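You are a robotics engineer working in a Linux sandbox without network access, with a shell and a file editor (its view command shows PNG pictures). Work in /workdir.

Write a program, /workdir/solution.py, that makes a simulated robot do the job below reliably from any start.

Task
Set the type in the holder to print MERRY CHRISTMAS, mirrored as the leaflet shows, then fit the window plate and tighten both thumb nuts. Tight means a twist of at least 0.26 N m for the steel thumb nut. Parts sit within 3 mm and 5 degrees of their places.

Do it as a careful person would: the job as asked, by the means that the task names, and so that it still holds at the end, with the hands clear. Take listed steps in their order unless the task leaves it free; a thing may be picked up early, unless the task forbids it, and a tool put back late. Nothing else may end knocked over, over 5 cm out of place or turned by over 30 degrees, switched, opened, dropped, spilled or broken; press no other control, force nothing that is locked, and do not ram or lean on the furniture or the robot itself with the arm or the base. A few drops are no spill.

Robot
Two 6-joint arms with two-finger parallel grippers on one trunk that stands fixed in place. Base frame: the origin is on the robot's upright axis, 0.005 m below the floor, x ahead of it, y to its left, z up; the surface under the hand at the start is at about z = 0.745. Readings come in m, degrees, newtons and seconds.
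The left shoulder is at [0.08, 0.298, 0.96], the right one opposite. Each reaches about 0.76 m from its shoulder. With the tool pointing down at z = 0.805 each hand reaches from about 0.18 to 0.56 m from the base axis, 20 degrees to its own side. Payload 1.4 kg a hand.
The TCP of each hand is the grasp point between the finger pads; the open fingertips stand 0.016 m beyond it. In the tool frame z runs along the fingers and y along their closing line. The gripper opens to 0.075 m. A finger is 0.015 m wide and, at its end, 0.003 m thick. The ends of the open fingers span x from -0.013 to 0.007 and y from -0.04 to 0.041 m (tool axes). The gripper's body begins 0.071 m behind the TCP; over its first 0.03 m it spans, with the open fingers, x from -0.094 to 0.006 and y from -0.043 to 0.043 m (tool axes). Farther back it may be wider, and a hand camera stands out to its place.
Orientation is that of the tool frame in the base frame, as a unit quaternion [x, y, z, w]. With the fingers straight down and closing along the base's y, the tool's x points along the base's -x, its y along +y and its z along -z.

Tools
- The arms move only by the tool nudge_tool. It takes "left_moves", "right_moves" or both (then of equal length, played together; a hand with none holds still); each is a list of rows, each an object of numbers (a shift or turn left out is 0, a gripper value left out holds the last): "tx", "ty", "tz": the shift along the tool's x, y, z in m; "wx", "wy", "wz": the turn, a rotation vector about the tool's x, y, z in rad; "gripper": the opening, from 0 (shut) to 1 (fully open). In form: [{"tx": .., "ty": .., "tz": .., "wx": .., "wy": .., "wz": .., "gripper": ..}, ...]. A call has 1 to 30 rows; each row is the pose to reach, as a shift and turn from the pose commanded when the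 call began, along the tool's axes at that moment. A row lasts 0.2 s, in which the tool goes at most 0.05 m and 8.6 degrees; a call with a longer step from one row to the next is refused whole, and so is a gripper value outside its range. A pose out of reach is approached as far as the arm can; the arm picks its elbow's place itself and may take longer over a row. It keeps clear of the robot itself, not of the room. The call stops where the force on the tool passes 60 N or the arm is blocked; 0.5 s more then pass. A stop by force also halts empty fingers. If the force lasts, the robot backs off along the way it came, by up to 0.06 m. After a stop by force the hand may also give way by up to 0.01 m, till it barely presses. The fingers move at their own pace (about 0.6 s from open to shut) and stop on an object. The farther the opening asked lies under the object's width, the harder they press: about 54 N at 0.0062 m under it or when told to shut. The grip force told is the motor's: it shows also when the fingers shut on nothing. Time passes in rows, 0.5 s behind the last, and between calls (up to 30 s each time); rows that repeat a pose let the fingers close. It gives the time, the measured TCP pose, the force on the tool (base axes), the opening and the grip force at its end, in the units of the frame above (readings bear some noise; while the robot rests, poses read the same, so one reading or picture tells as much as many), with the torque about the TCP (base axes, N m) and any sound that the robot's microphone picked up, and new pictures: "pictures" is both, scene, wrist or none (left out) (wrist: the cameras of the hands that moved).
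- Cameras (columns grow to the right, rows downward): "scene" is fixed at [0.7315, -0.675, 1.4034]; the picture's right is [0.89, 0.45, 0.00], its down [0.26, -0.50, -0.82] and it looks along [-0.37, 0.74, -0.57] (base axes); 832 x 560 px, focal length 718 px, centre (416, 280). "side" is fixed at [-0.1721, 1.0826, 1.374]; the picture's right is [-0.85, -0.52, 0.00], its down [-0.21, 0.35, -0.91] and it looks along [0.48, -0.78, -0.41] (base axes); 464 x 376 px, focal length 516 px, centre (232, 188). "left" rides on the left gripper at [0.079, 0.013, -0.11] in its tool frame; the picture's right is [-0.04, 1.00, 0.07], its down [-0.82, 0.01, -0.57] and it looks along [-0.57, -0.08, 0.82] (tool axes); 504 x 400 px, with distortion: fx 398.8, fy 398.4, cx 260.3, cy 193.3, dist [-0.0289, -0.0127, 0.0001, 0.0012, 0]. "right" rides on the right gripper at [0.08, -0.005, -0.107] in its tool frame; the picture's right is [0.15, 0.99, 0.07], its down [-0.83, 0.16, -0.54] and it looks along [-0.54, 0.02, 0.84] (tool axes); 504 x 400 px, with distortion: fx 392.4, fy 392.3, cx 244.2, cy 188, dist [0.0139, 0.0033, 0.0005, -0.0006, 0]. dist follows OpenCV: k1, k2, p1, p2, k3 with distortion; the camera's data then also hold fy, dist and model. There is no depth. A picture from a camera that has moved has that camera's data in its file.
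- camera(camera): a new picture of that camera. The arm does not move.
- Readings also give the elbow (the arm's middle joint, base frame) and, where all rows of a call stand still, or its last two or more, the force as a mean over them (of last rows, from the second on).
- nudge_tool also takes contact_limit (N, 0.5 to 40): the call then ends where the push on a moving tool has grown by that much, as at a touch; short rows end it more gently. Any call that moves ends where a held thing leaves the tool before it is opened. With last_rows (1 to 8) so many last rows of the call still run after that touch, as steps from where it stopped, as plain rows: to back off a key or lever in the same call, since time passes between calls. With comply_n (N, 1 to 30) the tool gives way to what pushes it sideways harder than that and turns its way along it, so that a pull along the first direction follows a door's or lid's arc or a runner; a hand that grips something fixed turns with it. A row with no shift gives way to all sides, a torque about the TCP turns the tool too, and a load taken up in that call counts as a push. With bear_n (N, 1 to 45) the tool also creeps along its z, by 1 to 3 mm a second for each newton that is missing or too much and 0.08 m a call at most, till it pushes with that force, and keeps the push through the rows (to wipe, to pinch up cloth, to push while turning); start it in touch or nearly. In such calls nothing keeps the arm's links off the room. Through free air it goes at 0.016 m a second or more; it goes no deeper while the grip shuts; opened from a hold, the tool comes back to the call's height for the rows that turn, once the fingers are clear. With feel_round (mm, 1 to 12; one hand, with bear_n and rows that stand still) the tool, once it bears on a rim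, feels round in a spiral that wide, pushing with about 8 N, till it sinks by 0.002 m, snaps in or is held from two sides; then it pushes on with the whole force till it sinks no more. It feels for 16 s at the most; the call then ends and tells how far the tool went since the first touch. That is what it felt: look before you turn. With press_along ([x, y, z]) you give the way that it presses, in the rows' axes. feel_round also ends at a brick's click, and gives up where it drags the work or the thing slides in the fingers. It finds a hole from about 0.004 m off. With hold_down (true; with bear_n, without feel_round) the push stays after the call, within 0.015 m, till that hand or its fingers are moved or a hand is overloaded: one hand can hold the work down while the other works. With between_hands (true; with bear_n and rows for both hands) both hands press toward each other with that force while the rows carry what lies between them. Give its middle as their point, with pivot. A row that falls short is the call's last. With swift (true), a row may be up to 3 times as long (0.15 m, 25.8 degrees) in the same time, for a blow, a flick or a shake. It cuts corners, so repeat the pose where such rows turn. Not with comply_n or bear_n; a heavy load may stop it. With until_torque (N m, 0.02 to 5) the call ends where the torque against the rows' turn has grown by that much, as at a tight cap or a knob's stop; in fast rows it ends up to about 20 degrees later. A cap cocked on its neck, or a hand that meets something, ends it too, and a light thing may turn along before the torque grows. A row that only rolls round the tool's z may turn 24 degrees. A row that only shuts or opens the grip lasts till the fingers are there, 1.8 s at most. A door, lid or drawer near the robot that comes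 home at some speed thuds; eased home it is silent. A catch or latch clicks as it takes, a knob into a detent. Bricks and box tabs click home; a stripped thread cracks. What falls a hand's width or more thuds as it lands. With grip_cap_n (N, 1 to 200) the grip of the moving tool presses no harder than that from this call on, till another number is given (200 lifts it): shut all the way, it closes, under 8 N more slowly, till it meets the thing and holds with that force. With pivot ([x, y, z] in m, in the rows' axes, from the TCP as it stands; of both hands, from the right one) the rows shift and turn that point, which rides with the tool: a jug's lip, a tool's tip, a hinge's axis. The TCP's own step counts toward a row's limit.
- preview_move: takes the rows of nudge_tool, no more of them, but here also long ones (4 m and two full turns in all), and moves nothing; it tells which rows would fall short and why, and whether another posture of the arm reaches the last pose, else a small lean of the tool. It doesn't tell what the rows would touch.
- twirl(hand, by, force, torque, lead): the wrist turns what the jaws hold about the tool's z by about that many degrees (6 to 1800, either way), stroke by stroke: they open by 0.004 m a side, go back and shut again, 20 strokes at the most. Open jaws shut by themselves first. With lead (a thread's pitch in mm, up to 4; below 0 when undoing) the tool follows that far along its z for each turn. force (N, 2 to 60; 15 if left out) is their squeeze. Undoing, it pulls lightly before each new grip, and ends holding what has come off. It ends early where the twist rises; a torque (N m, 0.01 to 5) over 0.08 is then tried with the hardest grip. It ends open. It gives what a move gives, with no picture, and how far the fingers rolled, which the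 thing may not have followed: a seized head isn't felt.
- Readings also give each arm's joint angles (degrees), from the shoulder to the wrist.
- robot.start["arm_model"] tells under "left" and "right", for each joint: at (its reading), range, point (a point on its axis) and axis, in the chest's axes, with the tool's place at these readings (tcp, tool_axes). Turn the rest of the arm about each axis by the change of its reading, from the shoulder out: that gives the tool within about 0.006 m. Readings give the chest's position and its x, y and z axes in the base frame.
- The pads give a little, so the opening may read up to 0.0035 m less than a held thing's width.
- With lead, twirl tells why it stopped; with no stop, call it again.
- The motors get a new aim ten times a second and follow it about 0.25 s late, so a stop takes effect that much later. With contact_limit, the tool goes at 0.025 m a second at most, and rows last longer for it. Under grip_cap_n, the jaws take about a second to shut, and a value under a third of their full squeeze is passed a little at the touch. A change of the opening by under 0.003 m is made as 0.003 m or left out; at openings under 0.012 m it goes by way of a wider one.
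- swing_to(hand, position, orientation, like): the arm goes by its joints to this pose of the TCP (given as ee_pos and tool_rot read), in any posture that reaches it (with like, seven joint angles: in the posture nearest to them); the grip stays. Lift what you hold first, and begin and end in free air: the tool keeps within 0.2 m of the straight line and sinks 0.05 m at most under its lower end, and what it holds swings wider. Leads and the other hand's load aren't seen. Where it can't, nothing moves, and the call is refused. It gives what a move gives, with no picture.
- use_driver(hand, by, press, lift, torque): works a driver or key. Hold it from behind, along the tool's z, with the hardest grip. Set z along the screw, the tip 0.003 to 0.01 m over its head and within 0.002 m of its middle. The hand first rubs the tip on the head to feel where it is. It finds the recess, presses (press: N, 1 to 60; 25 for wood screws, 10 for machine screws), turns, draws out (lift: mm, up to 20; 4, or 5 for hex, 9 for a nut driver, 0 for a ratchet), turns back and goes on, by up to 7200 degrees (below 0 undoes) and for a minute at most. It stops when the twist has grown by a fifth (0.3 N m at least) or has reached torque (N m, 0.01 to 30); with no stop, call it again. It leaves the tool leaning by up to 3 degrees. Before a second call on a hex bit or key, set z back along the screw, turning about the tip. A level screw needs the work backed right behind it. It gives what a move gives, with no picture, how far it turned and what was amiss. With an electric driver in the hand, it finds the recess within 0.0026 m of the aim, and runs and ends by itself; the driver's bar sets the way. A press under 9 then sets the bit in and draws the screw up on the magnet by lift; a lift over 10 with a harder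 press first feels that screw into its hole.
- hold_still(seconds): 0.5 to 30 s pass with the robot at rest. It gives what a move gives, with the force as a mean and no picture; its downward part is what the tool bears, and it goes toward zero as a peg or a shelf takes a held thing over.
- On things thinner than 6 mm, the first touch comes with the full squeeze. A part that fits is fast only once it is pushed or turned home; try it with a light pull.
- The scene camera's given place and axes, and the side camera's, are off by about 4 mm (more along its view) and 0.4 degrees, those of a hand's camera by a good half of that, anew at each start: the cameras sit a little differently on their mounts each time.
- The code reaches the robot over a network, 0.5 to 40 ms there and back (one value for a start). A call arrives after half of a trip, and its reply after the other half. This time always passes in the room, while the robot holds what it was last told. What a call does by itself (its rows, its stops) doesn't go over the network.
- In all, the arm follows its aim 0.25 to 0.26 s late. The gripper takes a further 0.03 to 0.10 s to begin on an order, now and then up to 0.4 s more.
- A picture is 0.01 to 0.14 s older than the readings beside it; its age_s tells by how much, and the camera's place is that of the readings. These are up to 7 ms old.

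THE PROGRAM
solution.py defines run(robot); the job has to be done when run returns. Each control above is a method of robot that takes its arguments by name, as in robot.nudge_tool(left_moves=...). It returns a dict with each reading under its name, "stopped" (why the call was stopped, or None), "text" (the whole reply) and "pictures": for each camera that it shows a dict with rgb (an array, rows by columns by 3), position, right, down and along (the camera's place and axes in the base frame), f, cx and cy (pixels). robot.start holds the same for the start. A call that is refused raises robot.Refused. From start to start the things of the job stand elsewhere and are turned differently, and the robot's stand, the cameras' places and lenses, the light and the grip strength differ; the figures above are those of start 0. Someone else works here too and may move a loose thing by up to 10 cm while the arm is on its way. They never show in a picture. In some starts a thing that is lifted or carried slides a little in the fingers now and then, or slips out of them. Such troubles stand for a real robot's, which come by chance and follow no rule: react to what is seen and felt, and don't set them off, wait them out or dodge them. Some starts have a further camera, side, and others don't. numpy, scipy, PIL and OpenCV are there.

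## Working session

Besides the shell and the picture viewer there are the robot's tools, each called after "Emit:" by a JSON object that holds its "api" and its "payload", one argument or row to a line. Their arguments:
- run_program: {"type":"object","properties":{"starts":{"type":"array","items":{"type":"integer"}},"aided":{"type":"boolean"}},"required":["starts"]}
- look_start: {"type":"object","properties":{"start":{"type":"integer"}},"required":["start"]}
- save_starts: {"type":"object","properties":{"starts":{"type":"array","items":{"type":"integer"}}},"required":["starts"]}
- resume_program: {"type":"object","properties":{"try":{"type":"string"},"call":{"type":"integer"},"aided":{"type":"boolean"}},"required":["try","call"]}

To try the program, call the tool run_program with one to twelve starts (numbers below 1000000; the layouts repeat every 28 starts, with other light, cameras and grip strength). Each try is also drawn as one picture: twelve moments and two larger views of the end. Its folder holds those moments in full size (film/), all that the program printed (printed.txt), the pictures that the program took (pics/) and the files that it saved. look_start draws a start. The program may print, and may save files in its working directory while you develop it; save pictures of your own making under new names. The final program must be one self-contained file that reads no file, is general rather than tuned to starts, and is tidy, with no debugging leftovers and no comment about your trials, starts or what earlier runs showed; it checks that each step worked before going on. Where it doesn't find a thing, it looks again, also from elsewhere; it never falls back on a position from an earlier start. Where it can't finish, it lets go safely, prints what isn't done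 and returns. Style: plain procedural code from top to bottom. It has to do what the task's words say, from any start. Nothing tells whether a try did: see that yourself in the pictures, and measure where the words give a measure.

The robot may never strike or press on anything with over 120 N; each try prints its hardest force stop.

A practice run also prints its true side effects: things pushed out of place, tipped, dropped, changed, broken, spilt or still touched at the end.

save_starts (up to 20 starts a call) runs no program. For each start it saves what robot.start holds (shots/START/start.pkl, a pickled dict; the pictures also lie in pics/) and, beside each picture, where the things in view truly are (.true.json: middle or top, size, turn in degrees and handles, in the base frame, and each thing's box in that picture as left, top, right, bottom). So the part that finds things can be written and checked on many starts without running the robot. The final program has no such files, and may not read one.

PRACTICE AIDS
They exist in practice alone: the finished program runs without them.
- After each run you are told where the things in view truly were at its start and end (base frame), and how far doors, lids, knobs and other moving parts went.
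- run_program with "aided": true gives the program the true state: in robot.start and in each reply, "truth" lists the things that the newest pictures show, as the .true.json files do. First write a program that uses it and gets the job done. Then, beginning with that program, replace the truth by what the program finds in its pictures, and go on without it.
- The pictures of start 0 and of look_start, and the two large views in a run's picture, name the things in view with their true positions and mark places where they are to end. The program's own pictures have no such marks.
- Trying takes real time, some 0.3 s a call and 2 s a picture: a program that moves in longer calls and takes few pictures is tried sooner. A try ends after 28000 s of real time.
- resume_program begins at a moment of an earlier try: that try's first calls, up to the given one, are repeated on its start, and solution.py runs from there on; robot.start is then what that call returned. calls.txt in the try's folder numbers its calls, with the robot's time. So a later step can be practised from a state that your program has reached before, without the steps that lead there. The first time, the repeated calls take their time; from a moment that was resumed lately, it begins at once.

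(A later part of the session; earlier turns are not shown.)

View /workdir/v/a.png

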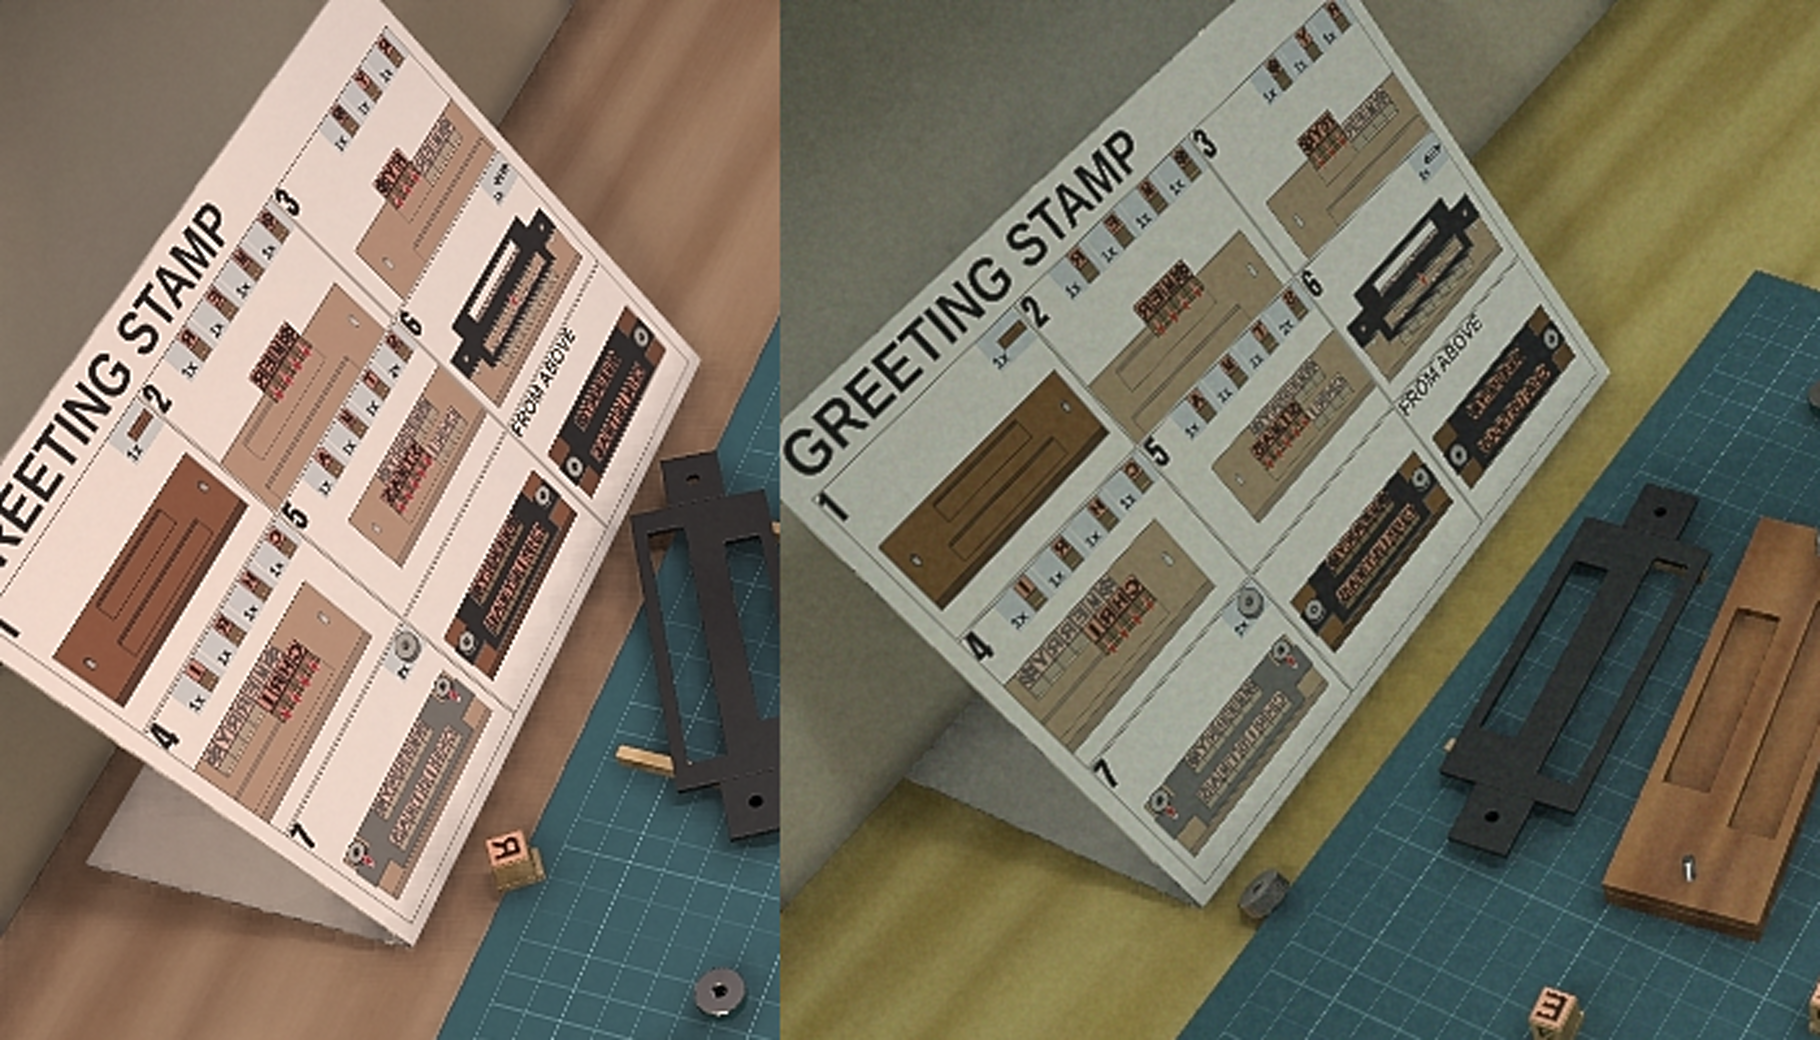

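```bash
cd /workdir; mkdir -p dev; cat > dev/kin.py <<'EOF'
import numpy as np, cv2
from scipy.spatial.transform import Rotation as Rot
def rot(v): return cv2.Rodrigues(np.asarray(v,float))[0]
def rvec(R): return Rot.from_matrix(R).as_rotvec()
def unit(v): v=np.asarray(v,float); return v/np.linalg.norm(v)
J=[0,1,3,4,5,6]
def model(st,hand):
    m=st['arm_model'][hand]; c=np.array(st['chest position'])
    U,_,V=np.linalg.svd(np.array(m['tool_axes']).T)
    return dict(at=np.radians(m['at'])[J],rng=np.radians(m['range'])[J],pt=np.array(m['point'])[J]+c,ax=np.array([unit(m['axis'][j]) for j in J]),p=np.array(m['tcp'])+c,R=U@V)
def fk(m,q,jac=False):
    R=np.eye(3);t=np.zeros(3);A=[];P=[]
    for i in range(6):
        A.append(R@m['ax'][i]);P.append(R@m['pt'][i]+t)
        Ri=rot(m['ax'][i]*(q[i]-m['at'][i]))
        t=R@(m['pt'][i]-Ri@m['pt'][i])+t;R=R@Ri
    p=R@m['p']+t;R=R@m['R']
    if jac:
        A=np.array(A);P=np.array(P)
        return p,R,np.vstack([np.cross(A,p-P).T,A.T]),P
    return p,R
def ik(m,p,R,q0=None,margin=0.03):
    q=m['at'].copy() if q0 is None else q0.copy()
    for it in range(80):
        pp,RR,Jm,_=fk(m,q,True)
        e=np.r_[p-pp,0.2*rvec(R@RR.T)];Jm[3:]*=0.2
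        if np.linalg.norm(e)<1e-4: return q
        dq=np.linalg.solve(Jm.T@Jm+1e-4*np.eye(6),Jm.T@e)
        q=np.clip(q+dq*min(1,0.4/np.abs(dq).max()),m['rng'][:,0]+margin,m['rng'][:,1]-margin)
    return None
def toolR(yaw,pitch,roll=0):
    return rot([0,0,np.radians(yaw)])@rot([np.radians(roll),0,0])@rot([0,-np.radians(pitch),0])@np.diag([-1.,1,-1])
EOF
cat > dev/t1.py <<'EOF'
import sys;sys.path.insert(0,'dev')
from kin import *
import pickle
np.set_printoptions(precision=4,suppress=True)
for s in (0,5,9):
    st=pickle.load(open(f'shots/{s}/start.pkl','rb'))
    for h in('left','right'):
        m=model(st,h);p,R,_,P=fk(m,np.radians([0,0,90,90,90,0]),True)
        print(s,h,p,R.round(3).tolist()); 
        if s==0: print(P)
for s in range(28):
    st=pickle.load(open(f'shots/{s}/start.pkl','rb'))
    o=[]
    for h in('left','right'):
        R=Rot.from_quat(st[h+'_tool_rot']).as_matrix();c=st['pictures'][h]
        o.append((R.T@(c['position']-st[h+'_ee_pos'])).round(3));o.append((R.T@c['along']).round(2));o.append(c['f'])
    if s<8:print(s,*o,st['chest position'],st['pictures']['scene']['position'].round(2),list(st['pictures'])[3:])
st=pickle.load(open('shots/0/start.pkl','rb'));m=model(st,'left')
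for r in (0.3,0.4,0.45,0.5,0.55,0.6,0.65,0.7):
    print('r',r)
    for yaw in (0,30,60,90,120,150,180):
        print('  yaw',yaw,[p for p in range(-90,91,10) if ik(m,np.array([0.06+r,0.3,0.775]),toolR(yaw,p)) is not None])
EOF
python3 dev/t1.py
```

```text
0 left [0.2809 0.3    1.0437] [[-1.0, 0.0, 0.0], [0.0, 1.0, -0.0], [-0.0, -0.0, -1.0]]
[[0.0599 0.3    0.9191]
 [0.0799 0.3    0.96  ]
 [0.0799 0.2999 1.224 ]
 [0.3249 0.2999 1.2841]
 [0.3644 0.3    1.21  ]
 [0.3248 0.3    1.1748]]
0 right [ 0.2809 -0.3     1.0437] [[-1.0, -0.0, -0.0], [-0.0, 1.0, 0.0], [0.0, 0.0, -1.0]]
[[ 0.0599 -0.3     0.9191]
 [ 0.0799 -0.3     0.96  ]
 [ 0.0799 -0.3     1.224 ]
 [ 0.3249 -0.2999  1.284 ]
 [ 0.3644 -0.3     1.21  ]
 [ 0.3249 -0.2999  1.1747]]
5 left [0.2812 0.2998 1.0438] [[-1.0, -0.0, 0.0], [-0.0, 1.0, 0.0], [-0.0, 0.0, -1.0]]
5 right [ 0.2812 -0.3002  1.0438] [[-1.0, -0.0, 0.0], [-0.0, 1.0, -0.0], [-0.0, -0.0, -1.0]]
9 left [0.2809 0.3    1.0435] [[-1.0, -0.0, -0.0], [-0.0, 1.0, -0.0], [0.0, -0.0, -1.0]]
9 right [ 0.2809 -0.3     1.0434] [[-1.0, 0.0, -0.0], [0.0, 1.0, 0.0], [0.0, 0.0, -1.0]]
0 [ 0.079  0.012 -0.11 ] [-0.57 -0.08  0.82] 398.8 [ 0.079 -0.006 -0.107] [-0.54  0.02  0.84] 392.4 [-0.0001, 0.0, 0.96] [ 0.73 -0.68  1.4 ] ['side']
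1 [ 0.086  0.007 -0.111] [-0.59 -0.08  0.8 ] 404.5 [ 0.081 -0.003 -0.11 ] [-0.64  0.06  0.76] 390.1 [-0.0002, 0.0001, 0.9599] [ 0.55 -0.82  1.45] ['side']
2 [ 0.087  0.012 -0.111] [-0.54 -0.01  0.84] 363.1 [ 0.085 -0.007 -0.111] [-0.59  0.07  0.81] 375.6 [0.0001, -0.0001, 0.96] [0.12 0.6  1.53] ['side']
3 [ 0.078  0.01  -0.109] [-0.64 -0.06  0.77] 399.9 [ 0.077 -0.014 -0.11 ] [-0.6   0.03  0.8 ] 341.3 [0.0001, -0.0, 0.96] [ 0.57 -0.58  1.57] ['side']
4 [ 0.088  0.005 -0.112] [-0.58 -0.01  0.81] 341.6 [ 0.084 -0.008 -0.106] [-0.66  0.09  0.74] 417.0 [0.0001, 0.0002, 0.96] [0.59 0.71 1.43] ['side']
5 [ 0.083  0.007 -0.108] [-0.62  0.    0.79] 363.9 [ 0.087 -0.014 -0.111] [-0.63  0.13  0.77] 387.4 [0.0002, -0.0002, 0.9601] [ 0.46 -0.82  1.34] ['side']
6 [ 0.085  0.002 -0.111] [-0.58 -0.1   0.81] 399.8 [ 0.088 -0.012 -0.112] [-0.66  0.05  0.75] 397.4 [-0.0001, 0.0001, 0.9599] [0.24 0.51 1.65] ['side']
7 [ 0.079  0.013 -0.106] [-0.68 -0.03  0.74] 336.9 [ 0.085 -0.012 -0.109] [-0.61  0.01  0.79] 374.6 [0.0001, 0.0001, 0.9599] [ 0.58 -0.72  1.49] ['side']
r 0.3
  yaw 0 [-30, -20, -10, 0, 10, 20, 30, 40, 50, 60]
  yaw 30 [-40, -30, -20, -10, 0, 10, 20, 30, 40, 50, 60]
  yaw 60 [-50, -40, -30, -20, -10, 0, 10, 20, 30, 40, 50, 60, 70, 80]
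  yaw 90 [-70, -60, -50, -40, -30, -20, -10, 0, 10, 20, 30, 40]
  yaw 120 [-80, -70, -60, -50, -40, -30, -20, -10, 0]
  yaw 150 []
  yaw 180 []
r 0.4
  yaw 0 [-10, 0, 10, 20, 30, 40, 50, 60]
  yaw 30 [-20, -10, 0, 10, 20, 30, 40, 50, 60, 70]
  yaw 60 [-30, -20, -10, 0, 10, 20, 30, 40, 50, 60, 70, 80]
  yaw 90 [-60, -50, -40, -30, -20, -10, 0, 10, 20, 30, 40, 50]
  yaw 120 [-80, -70, -60, -50, -40, -30, -20, -10, 0]
  yaw 150 []
  yaw 180 []
r 0.45
  yaw 0 [0, 10, 20, 30, 40, 50, 60, 70]
  yaw 30 [-10, 0, 10, 20, 30, 40, 50, 60, 70, 80]
  yaw 60 [-20, -10, 0, 10, 20, 30, 40, 50, 60, 70, 80]
  yaw 90 [-60, -50, -40, -30, -20, -10, 0, 10, 20, 30, 40, 50]
  yaw 120 [-70, -60, -50, -40, -30, -20, -10, 0]
  yaw 150 []
  yaw 180 []
r 0.5
  yaw 0 [10, 20, 30, 40, 50, 60, 70, 80]
  yaw 30 [10, 20, 30, 40, 50, 60, 70, 80]
  yaw 60 [0, 10, 20, 30, 40, 50, 60, 70, 80, 90]
  yaw 90 [-40, -30, -20, -10, 0, 10, 20, 30, 40, 50]
  yaw 120 [-60, -50, -40, -30, -20, -10, 0]
  yaw 150 []
  yaw 180 []
r 0.55
  yaw 0 [20, 30, 40, 50, 60, 70, 80]
  yaw 30 [20, 30, 40, 50, 60, 70, 80, 90]
  yaw 60 [20, 30, 40, 50, 60, 70, 80, 90]
  yaw 90 []
  yaw 120 [-60, -50, -40, -30, -20, -10, 0]
  yaw 150 []
  yaw 180 []
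r 0.6
  yaw 0 [30, 40, 50, 60, 70, 80, 90]
  yaw 30 [30, 40, 50, 60, 70, 80, 90]
  yaw 60 [50, 60, 70, 80, 90]
  yaw 90 []
  yaw 120 [-50, -40, -30]
  yaw 150 []
  yaw 180 []
r 0.65
  yaw 0 [40, 50, 60, 70, 80, 90]
  yaw 30 [50, 60, 70, 80, 90]
  yaw 60 [80, 90]
  yaw 90 []
  yaw 120 []
  yaw 150 []
  yaw 180 []
r 0.7
  yaw 0 [60, 70, 80, 90]
  yaw 30 [70, 80, 90]
  yaw 60 []
  yaw 90 []
  yaw 120 []
  yaw 150 []
  yaw 180 []
```

```bash
cd /workdir; cat dev/kin.py > solution.py; cat >> solution.py <<'EOF'
import time,pickle
def run(robot):
    st=robot.start
    print(st.get('truth'))
    def go(h,p,R):
        t=time.time()
        try:
            r=robot.swing_to(hand=h,position=list(map(float,p)),orientation=list(Rot.from_matrix(R).as_quat()))
        except robot.Refused as e:
            print('refused',e);return
        print('cmd',p,'got',r[h+'_ee_pos'],np.degrees(rvec(Rot.from_quat(r[h+'_tool_rot']).as_matrix()@R.T)).round(1),r['clock'],r[h+'_wrist_force'],r['stopped'],round(time.time()-t,1))
        t=time.time()
        c=robot.camera(camera=h);print(round(time.time()-t,1))
        return r,c
    r,c=go('left',[0.417,0.232,0.83],toolR(0,0))
    print(r['text']);print(c['text']);print(c.keys())
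    go('left',[0.417,0.232,0.80],toolR(0,20))
    go('left',[0.54,0.10,0.85],toolR(-20,15))
    go('left',[0.54,0.16,0.82],toolR(0,15))
    go('left',[0.54,0.12,0.83],toolR(-80,15))
    go('left',[0.65,0.20,0.83],toolR(0,35))
    go('left',[0.66,0.15,0.90],toolR(-10,40))
    go('left',[0.575,0.34,0.81],toolR(0,25))
    go('left',[0.68,0.358,0.82],toolR(0,40))
    go('left',[0.40,0.12,0.95],toolR(0,0))
    go('right',[0.36,-0.08,1.08],toolR(90,50))
    robot.camera(camera='scene');robot.camera(camera='side')
    go('left',[0.40,0.15,0.95],toolR(-90,0))
    robot.camera(camera='right')
    r=robot.nudge_tool(left_moves=[dict(gripper=0)],pictures='wrist');print(r['text'])
    robot.camera(camera='right')
    print(robot.preview_move(left_moves=[dict(tx=-0.9)]))
EOF
```

```text
(no output)
```

Emit:
{"api": "run_program", "payload": {
  "starts": [0],
  "aided": true
}}

```text
start 0: the program ran to its end; ended at 15 s after 30 calls; force stops 0; side effects: none; picture: runs/003_start0/film.png
truly, at the start (base frame, m): wooden type holder middle [0.527, 0.102, 0.771], turned -88.0 degrees; snowflake type block middle [0.42, -0.08, 0.759], turned -87.0 degrees; letter m type block middle [0.528, 0.399, 0.767], turned -105.0 degrees; letter e type block middle [0.695, 0.358, 0.763], turned -103.0 degrees; letter r type block middle [0.44, 0.468, 0.763], turned -25.0 degrees; letter r type block middle [0.518, -0.101, 0.767], turned 28.0 degrees; letter y type block middle [0.417, 0.232, 0.767], turned 169.0 degrees; snowflake type block middle [0.449, 0.024, 0.767], turned -116.0 degrees; letter c type block middle [0.59, -0.167, 0.767], turned -131.0 degrees; letter h type block middle [0.491, -0.065, 0.767], turned -107.0 degrees; letter r type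 block middle [0.427, 0.077, 0.767], turned 3.0 degrees; letter i type block middle [0.362, 0.049, 0.759], turned 135.0 degrees; letter s type block middle [0.321, 0.115, 0.759], turned 134.0 degrees; letter t type block middle [0.383, -0.128, 0.759], turned -110.0 degrees; letter m type block middle [0.357, 0.361, 0.759], turned -171.0 degrees; letter a type block middle [0.678, -0.041, 0.767], turned 6.0 degrees
truly, at the end (base frame, m): wooden type holder middle [0.527, 0.102, 0.771], turned -88.0 degrees; snowflake type block middle [0.42, -0.08, 0.759], turned -87.0 degrees; letter m type block middle [0.528, 0.399, 0.767], turned -105.0 degrees; letter e type block middle [0.695, 0.358, 0.763], turned -103.0 degrees; letter r type block middle [0.44, 0.468, 0.763], turned -25.0 degrees; letter r type block middle [0.518, -0.101, 0.767], turned 28.0 degrees; letter y type block middle [0.417, 0.232, 0.767], turned 169.0 degrees; snowflake type block middle [0.449, 0.024, 0.767], turned -116.0 degrees; letter c type block middle [0.59, -0.167, 0.767], turned -131.0 degrees; letter h type block middle [0.491, -0.065, 0.767], turned -107.0 degrees; letter r type block middle [0.427, 0.077, 0.767], turned 3.0 degrees; letter i type block middle [0.362, 0.049, 0.759], turned 135.0 degrees; letter s type block middle [0.321, 0.115, 0.759], turned 134.0 degrees; letter t type block middle [0.383, -0.128, 0.759], turned -110.0 degrees; letter m type block middle [0.357, 0.361, 0.759], turned -171.0 degrees; letter a type block middle [0.678, -0.041, 0.767], turned 6.0 degrees
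eaches the last pose from here)', 'truth': [{'name': 'wooden type holder', 'centre': [0.527, 0.102, 0.771], 'size': [0.251, 0.081, 0.037], 'yaw': -88.0, 'tilt': 0, 'foot_top_z': [0.753, 0.789]}, {'name': 'snowflake type block', 'centre': [0.42, -0.08, 0.759], 'size': [0.016, 0.024, 0.028], 'yaw': -87.0, 'tilt': 0, 'foot_top_z': [0.745, 0.773]}, {'name': 'letter m type block', 'centre': [0.528, 0.399, 0.767], 'size': [0.016, 0.024, 0.028], 'yaw': -105.0, 'tilt': 0, 'foot_top_z': [0.753, 0.781]}, {'name': 'letter e type block', 'centre': [0.695, 0.358, 0.763], 'size': [0.016, 0.024, 0.028], 'yaw': -103.0, 'tilt': 28, 'foot_top_z': [0.745, 0.781]}, {'name': 'letter r type block', 'centre': [0.44, 0.468, 0.763], 'size': [0.016, 0.024, 0.028], 'yaw': -25.0, 'tilt': 21, 'foot_top_z': [0.745, 0.781]}, {'name': 'letter r type block', 'centre': [0.518, -0.101, 0.767], 'size': [0.016, 0.024, 0.028], 'yaw': 28.0, 'tilt': 0, 'foot_top_z': [0.753, 0.781]}, {'name': 'letter y type block', 'centre': [0.417, 0.232, 0.767], 'size': [0.016, 0.024, 0.028], 'yaw': 169.0, 'tilt': 0, 'foot_top_z': [0.753, 0.781]}, {'name': 'snowflake type block', 'centre': [0.449, 0.024, 0.767], 'size': [0.016, 0.024, 0.028], 'yaw': -116.0, 'tilt': 0, 'foot_top_z': [0.753, 0.781]}, {'name': 'letter c type block', 'centre': [0.59, -0.167, 0.767], 'size': [0.016, 0.024, 0.028], 'yaw': -131.0, 'tilt': 0, 'foot_top_z': [0.753, 0.781]}, {'name': 'letter h type block', 'centre': [0.491, -0.065, 0.767], 'size': [0.016, 0.024, 0.028], 'yaw': -107.0, 'tilt': 0, 'foot_top_z': [0.753, 0.781]}, {'name': 'letter r type block', 'centre': [0.427, 0.077, 0.767], 'size': [0.016, 0.024, 0.028], 'yaw': 3.0, 'tilt': 0, 'foot_top_z': [0.753, 0.781]}, {'name': 'letter i type block', 'centre': [0.362, 0.049, 0.759], 'size': [0.016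, 0.024, 0.028], 'yaw': 135.0, 'tilt': 0, 'foot_top_z': [0.745, 0.773]}, {'name': 'letter s type block', 'centre': [0.321, 0.115, 0.759], 'size': [0.016, 0.024, 0.028], 'yaw': 134.0, 'tilt': 0, 'foot_top_z': [0.745, 0.773]}, {'name': 'letter t type block', 'centre': [0.383, -0.128, 0.759], 'size': [0.016, 0.024, 0.028], 'yaw': -110.0, 'tilt': 0, 'foot_top_z': [0.745, 0.773]}, {'name': 'letter m type block', 'centre': [0.357, 0.361, 0.759], 'size': [0.016, 0.024, 0.028], 'yaw': -171.0, 'tilt': 0, 'foot_top_z': [0.745, 0.773]}, {'name': 'letter a type block', 'centre': [0.678, -0.041, 0.767], 'size': [0.016, 0.024, 0.028], 'yaw': 6.0, 'tilt': 0, 'foot_top_z': [0.753, 0.781]}], 'pictures': {}}
```

```bash
cd /workdir; ls runs/003_start0 runs/003_start0/*/; cut -c1-300 runs/003_start0/printed.txt; head -5 runs/003_start0/calls.txt
cat > dev/mont.py <<'EOF'
import sys,cv2,numpy as np,os
# mont.py out cols scale files...
out,cols,sc=sys.argv[1],int(sys.argv[2]),float(sys.argv[3])
ims=[]
for f in sys.argv[4:]:
    im=cv2.imread(f);im=cv2.resize(im,None,fx=sc,fy=sc,interpolation=cv2.INTER_CUBIC if sc>1 else cv2.INTER_AREA)
    cv2.putText(im,os.path.basename(f)[:-4],(3,14),0,0.5,(0,255,255),1);ims.append(im)
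H=max(i.shape[0] for i in ims);W=max(i.shape[1] for i in ims)
rows=(len(ims)+cols-1)//cols
M=np.zeros((rows*H,cols*W,3),np.uint8)
for k,i in enumerate(ims): M[k//cols*H:k//cols*H+i.shape[0],k%cols*W:k%cols*W+i.shape[1]]=i
cv2.imwrite(out,M,[cv2.IMWRITE_JPEG_QUALITY,93])
EOF
python3 dev/mont.py v/a.jpg 3 1.3 $(ls runs/003_start0/pics/*left.png | sed -n 2,10p)
```

```text
runs/003_start0:
calls.txt
film
film.png
pics
printed.txt
solution.py

runs/003_start0/film/:
00_0s.png
01_0s.png
02_6s.png
03_6s.png
04_6s.png
05_11s.png
06_11s.png
07_13s.png
08_13s.png
09_13s.png
10_15s.png
11_15s.png

runs/003_start0/pics/:
000_left.json
000_left.png
000_right.json
000_right.png
000_scene.json
000_scene.png
000_side.json
000_side.png
002_left.json
002_left.png
004_left.json
004_left.png
006_left.json
006_left.png
008_left.json
008_left.png
011_left.json
011_left.png
013_left.json
013_left.png
015_left.json
015_left.png
017_left.json
017_left.png
019_left.json
019_left.png
022_left.json
022_left.png
024_right.json
024_right.png
025_scene.json
025_scene.png
026_side.json
026_side.png
028_left.json
028_left.png
029_right.json
029_right.png
030_left.json
030_left.png
031_right.json
031_right.png
[{'name': 'wooden type holder', 'centre': [0.527, 0.102, 0.771], 'size': [0.251, 0.081, 0.037], 'yaw': -88.0, 'tilt': 0, 'foot_top_z': [0.753, 0.789]}, {'name': 'snowflake type block', 'centre': [0.42, -0.08, 0.759], 'size': [0.016, 0.024, 0.028], 'yaw': -87.0, 'tilt': 0, 'foot_top_z': [0.745, 0.773
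cmd [0.417, 0.232, 0.83] got [0.4009, 0.2362, 0.8298] [ 0.5  3.3 -0.9] 1.2 [-6.6, 1.9, -1.0] None 0.5
0.4
clock: 1.2
left_ee_pos: [0.4009, 0.2362, 0.8298]
left_tool_rot: [0.008, 1.0, 0.004, -0.029]
left_wrist_force: [-6.6, 1.9, -1.0]
left_ft_torque: [-0.02, 0.08, -0.08]
left_gripper_width: 0.0749
left_finger_force: 0.1
left_joint angles: [9.5, 36.0, 0.0, 92.7, 54.6, 89.9, 8.5]
left_elbow: [0.2331, 0.2711, 1.174]
right_ee_pos: [0.2951, -0.4068, 0.9665]
right_tool_rot: [0.006, 1.0, -0.003, -0.012]
right_wrist_force: [-1.6, -0.3, 0.2]
right_ft_torque: [-0.01, 0.01, 0.01]
right_gripper_width: 0.0749
right_finger_force: 0.0
right_joint angles: [-20.6, 7.0, 0.0, 100.4, 73.7, 90.8, -19.9]
right_elbow: [0.1091, -0.3179, 1.2218]
chest position: [-0.0001, 0.0, 0.96]
chest axes: [[1.0, 0.0, 0.0], [0.0, 1.0, 0.0], [0.0, 0.0, 1.0]]
taken
dict_keys(['stopped', 'text', 'taken', 'truth', 'pictures'])
cmd [0.417, 0.232, 0.8] got [0.4026, 0.2338, 0.7922] [ 0.   4.6 -0.9] 2.2 [6.1, 0.8, -0.4] None 0.4
0.5
cmd [0.54, 0.1, 0.85] got [0.5458, 0.0993, 0.8587] [-0.5 -2.2  1.3] 3.8 [-13.6, 5.2, -2.3] None 0.7
0.4
cmd [0.54, 0.16, 0.82] got [0.5278, 0.1665, 0.7985] [ 1.   4.6 -2.1] 4.8 [13.6, -2.7, -2.4] None 0.6
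0.5
cmd [0.54, 0.12, 0.83] got [0.5421, 0.1227, 0.8388] [ 0.5 -1.2  5.3] 6.0 [-13.0, 5.6, -0.6] None 0.5
0.6
cmd [0.65, 0.2, 0.83] got [0.6474, 0.2068, 0.8418] [ 1.6  0.7 -4.2] 7.2 [3.8, 0.4, 2.4] None 0.5
0.4
cmd [0.66, 0.15, 0.9] got [0.6656, 0.1495, 0.8948] [-0.3 -1.   1.6] 8.1 [-3.1, -0.7, -1.3] None 0.4
0.4
cmd [0.575, 0.34, 0.81] got [0.5602, 0.3535, 0.787] [1.  4.7 3. ] 9.2 [10.9, 2.2, -2.4] None 0.5
0.4
cmd [0.68, 0.358, 0.82] got [0.6758, 0.3568, 0.8298] [0.2 0.2 1.2] 10.2 [-10.5, -1.8, 0.8] None 0.4
0.4
cmd [0.4, 0.12, 0.95] got [0.4156, 0.0964, 0.9597] [-4.2 -5.5 -4.7] 11.4 [3.4, -3.9, 5.2] None 0.5
0.5
cmd [0.36, -0.08, 1.08] got [0.3586, -0.086, 1.0709] [-2.9  2.2 -2.6] 12.6 [-2.7, 0.6, -3.3] None 0.5
0.4
cmd [0.4, 0.15, 0.95] got [0.3959, 0.1499, 0.9461] [0.1 1.4 5.3] 13.9 [6.6, -3.5, 2.4] None 0.5
0.4
clock: 15.3
left_ee_pos: [0.3997, 0.1497, 0.9455]
left_tool_rot: [0.7, 0.714, -0.008, -0.008]
left_wrist_force: [6.2, -3.7, 1.9]
left_mean force: [6.48, -3.32, 2.0]
left_ft_torque: [0.02, 0.12, 0.09]
left_gripper_width: 0.0
left_finger_force: 41.3
left_joint angles: [29.4, 28.1, 0.0, 77.1, 75.8, 89.3, -59.5]
left_elbow: [0.1859, 0.2291, 1.193]
right_ee_pos: [0.3582, -0.0824, 1.073]
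right_tool_rot: [-0.639, 0.651, 0.295, 0.285]
right_wrist_force: [-2.7, 0.1, -3.5]
right_mean force: [-3.28, 0.43, -3.39]
right_ft_torque: [-0.1, 0.01, -0.09]
right_gripper_width: 0.0749
right_finger_force: 0.1
right_joint angles: [22.1, 6.7, 0.0, 82.8, 67.8, 45.9, -57.5]
right_elbow: [0.1071, -0.2809, 1.2219]
left joints allow a turn about the tool's z of: [50.0, -190.0]
chest position: [-0.0001, 0.0, 0.96]
chest axes: [[1.0, 0.0, 0.0], [0.0, 1.0, 0.0], [0.0, 0.0, 1.0]]
{'stopped': None, 'text': 'left hand would fall short: row 1 (row 1: the arm would meet the other arm; short by 0.784 m and 0.0 degrees; no clear posture reaches the last pose from here)', 'left hand would fall short': 'row 1 (row 1: the arm would meet the other arm; short by 0.784 m and 0.0 degrees
1 1.2 s swing_to
2 1.2 s camera
3 2.2 s swing_to
4 2.2 s camera
5 3.8 s swing_to
```

View /workdir/v/a.jpg

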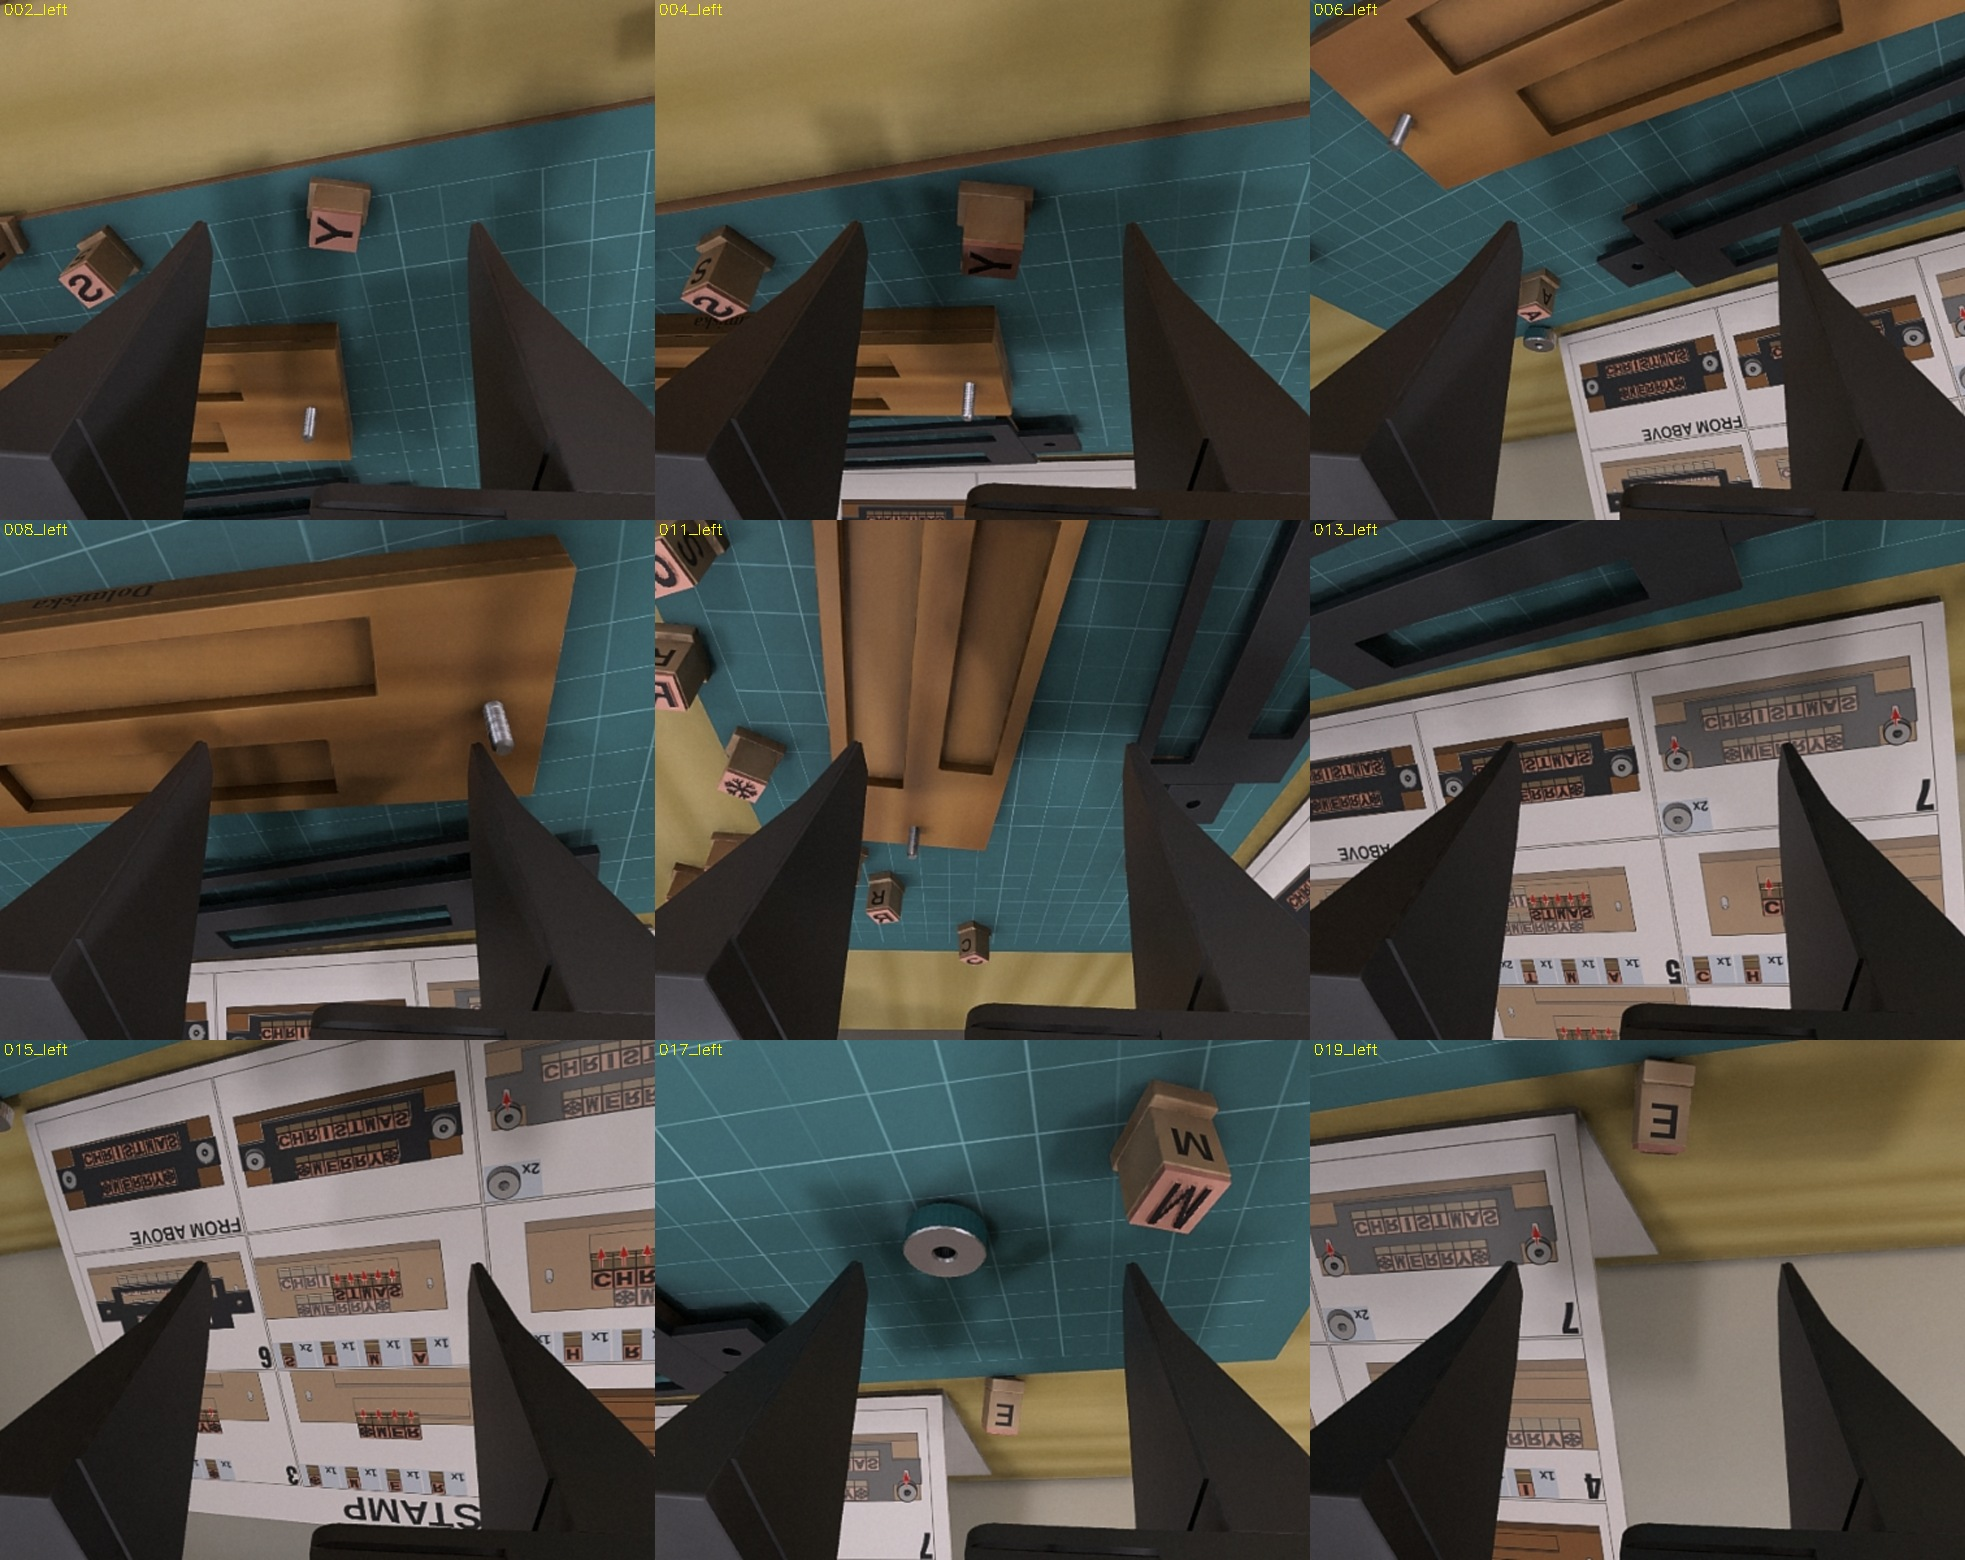

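```bash
cd /workdir; python3 dev/mont.py v/a.jpg 3 1.0 runs/003_start0/pics/0{24_right,29_right,31_right,30_left,26_side,22_left}.png; python3 -c "
import cv2,numpy as np
a=cv2.imread('runs/003_start0/pics/015_left.png')[::-1,::-1]
b=cv2.imread('runs/003_start0/pics/025_scene.png')
cv2.imwrite('v/b.jpg',np.hstack([cv2.resize(a[220:400,100:504],None,fx=560/180,fy=560/180,interpolation=cv2.INTER_CUBIC),b]))"
```

```text
(no output)
```

View /workdir/v/a.jpg

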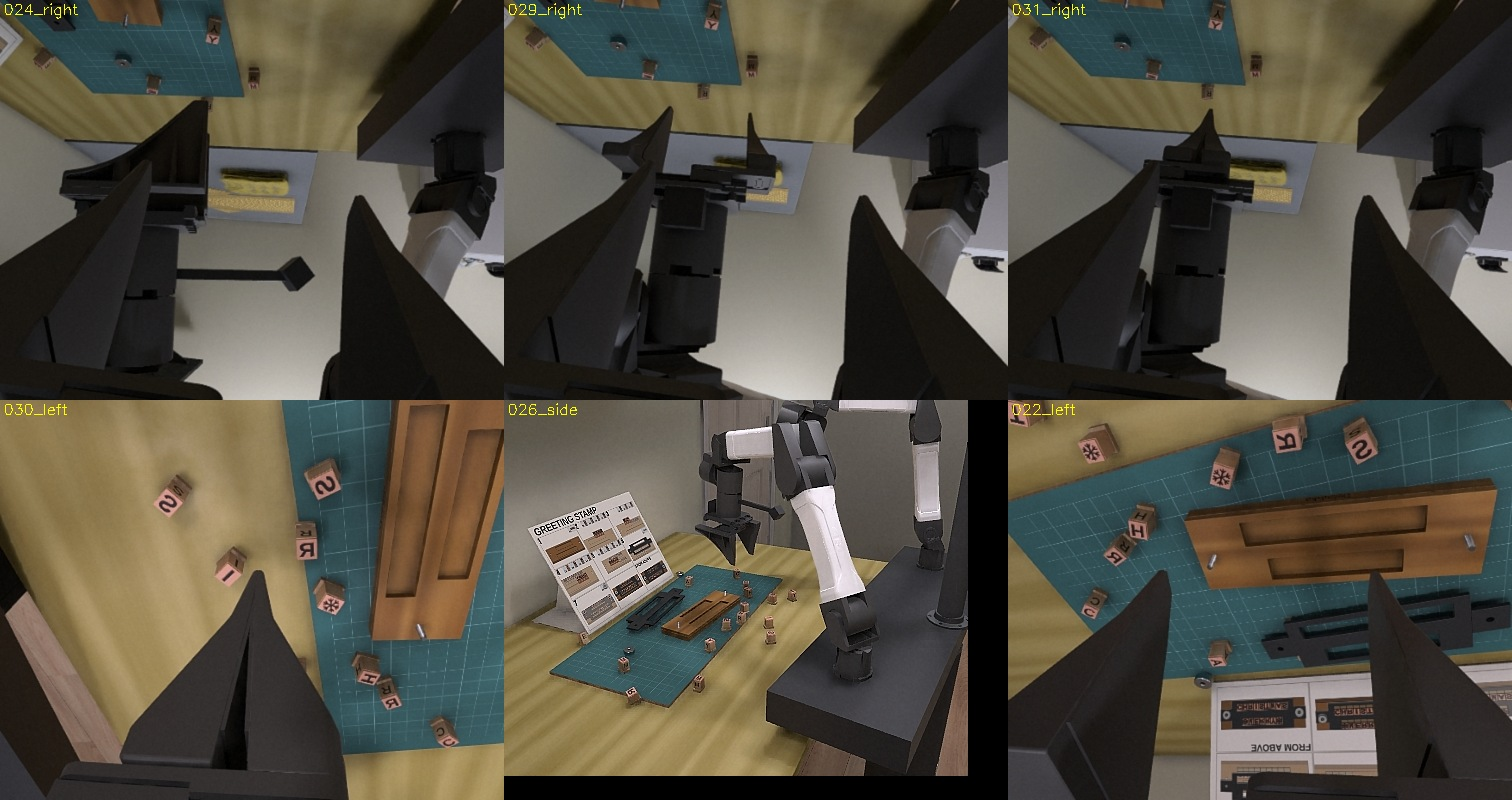

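View /workdir/v/b.jpg

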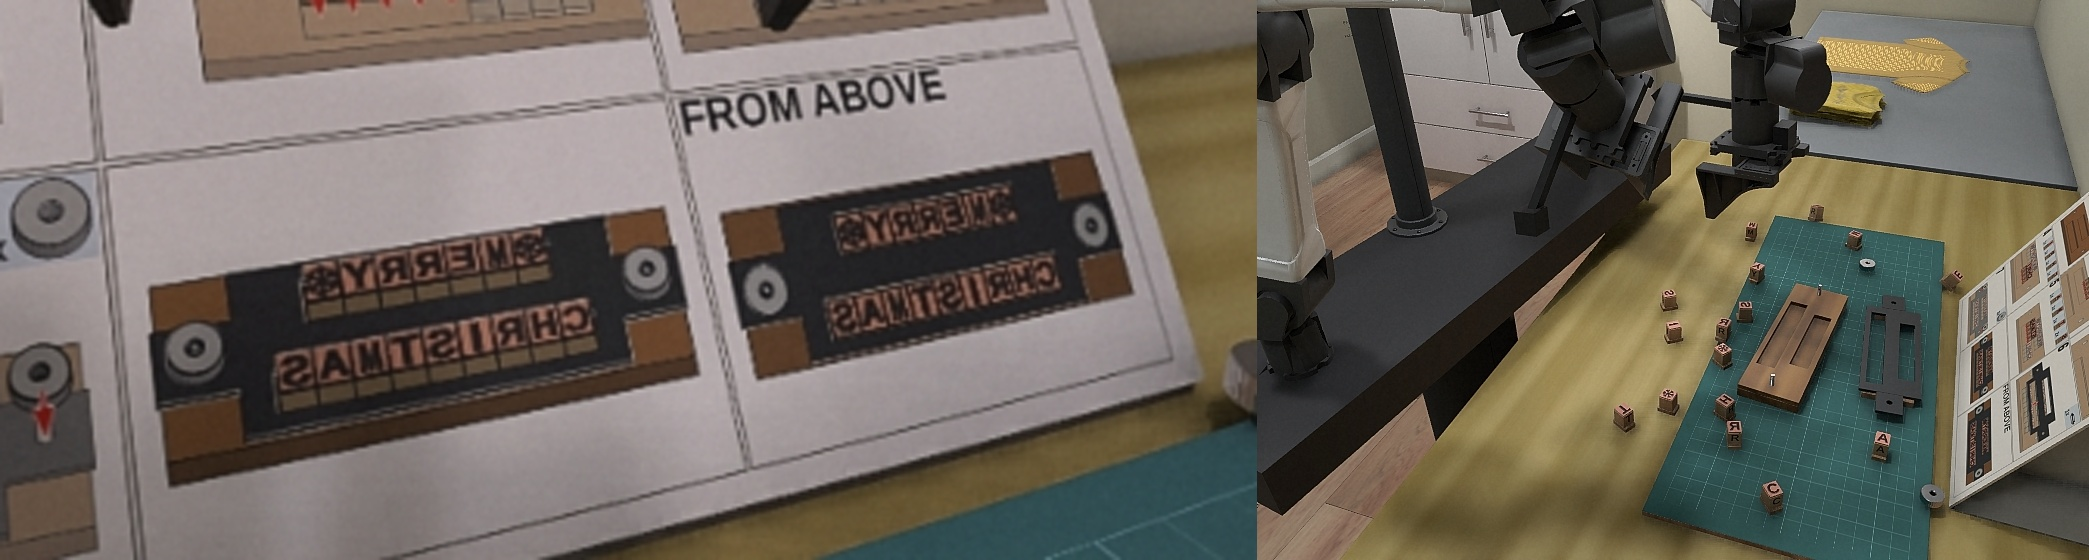

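```bash
cd /workdir; cat dev/kin.py > solution.py; cat >> solution.py <<'EOF'
import time,pickle
def run(robot):
    st=robot.start; h='left'; m=model(st,h); log=[]
    cmd={}
    def rec(r,tag):
        log.append(dict(tag=tag,qc=cmd['q'].copy(),**{k:v for k,v in r.items() if k not in('pictures','text','truth')}))
    def goq(qs,tag):
        p0,R0=fk(m,cmd['q']);rows=[]
        for q in qs:
            p,R=fk(m,q);d=R0.T@(p-p0);w=rvec(R0.T@R)
            rows.append(dict(zip(('tx','ty','tz','wx','wy','wz'),map(float,np.r_[d,w]))))
        r=robot.nudge_tool(**{h+'_moves':rows});cmd['q']=qs[-1].copy();rec(r,tag);return r
    t=time.time()
    for p,R in (([0.45,0.2,0.88],toolR(-10,10)),([0.58,0.1,0.88],toolR(0,35))):
        cmd['q']=ik(m,np.array(p),R);q0=cmd['q'].copy()
        rec(robot.swing_to(hand=h,position=p,orientation=list(Rot.from_matrix(R).as_quat())),'swing')
        for s in (0.5,0.5,1,4): rec(robot.hold_still(seconds=s),'hold')
        for k in list(range(1,11))+list(range(9,-11,-1))+list(range(-9,1)):
            goq([q0+np.radians(0.25*k)*np.array([1,1,-1,1,1,1])],'stair')
        for k in range(1,21):
            goq([q0+np.radians(0.04*k)*np.array([1,1,-1,1,1,1])],'fine')
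        for amp in (1.5,2.5):
            goq([q0+np.radians(amp*(1-k/12)*(-1)**k)*np.array([1,1,-1,1,1,1]) for k in range(13)],'dither')
    print(time.time()-t)
    pickle.dump((st['arm_model'],st['chest position'],log),open('log.pkl','wb'))
EOF
```

```text
(no output)
```

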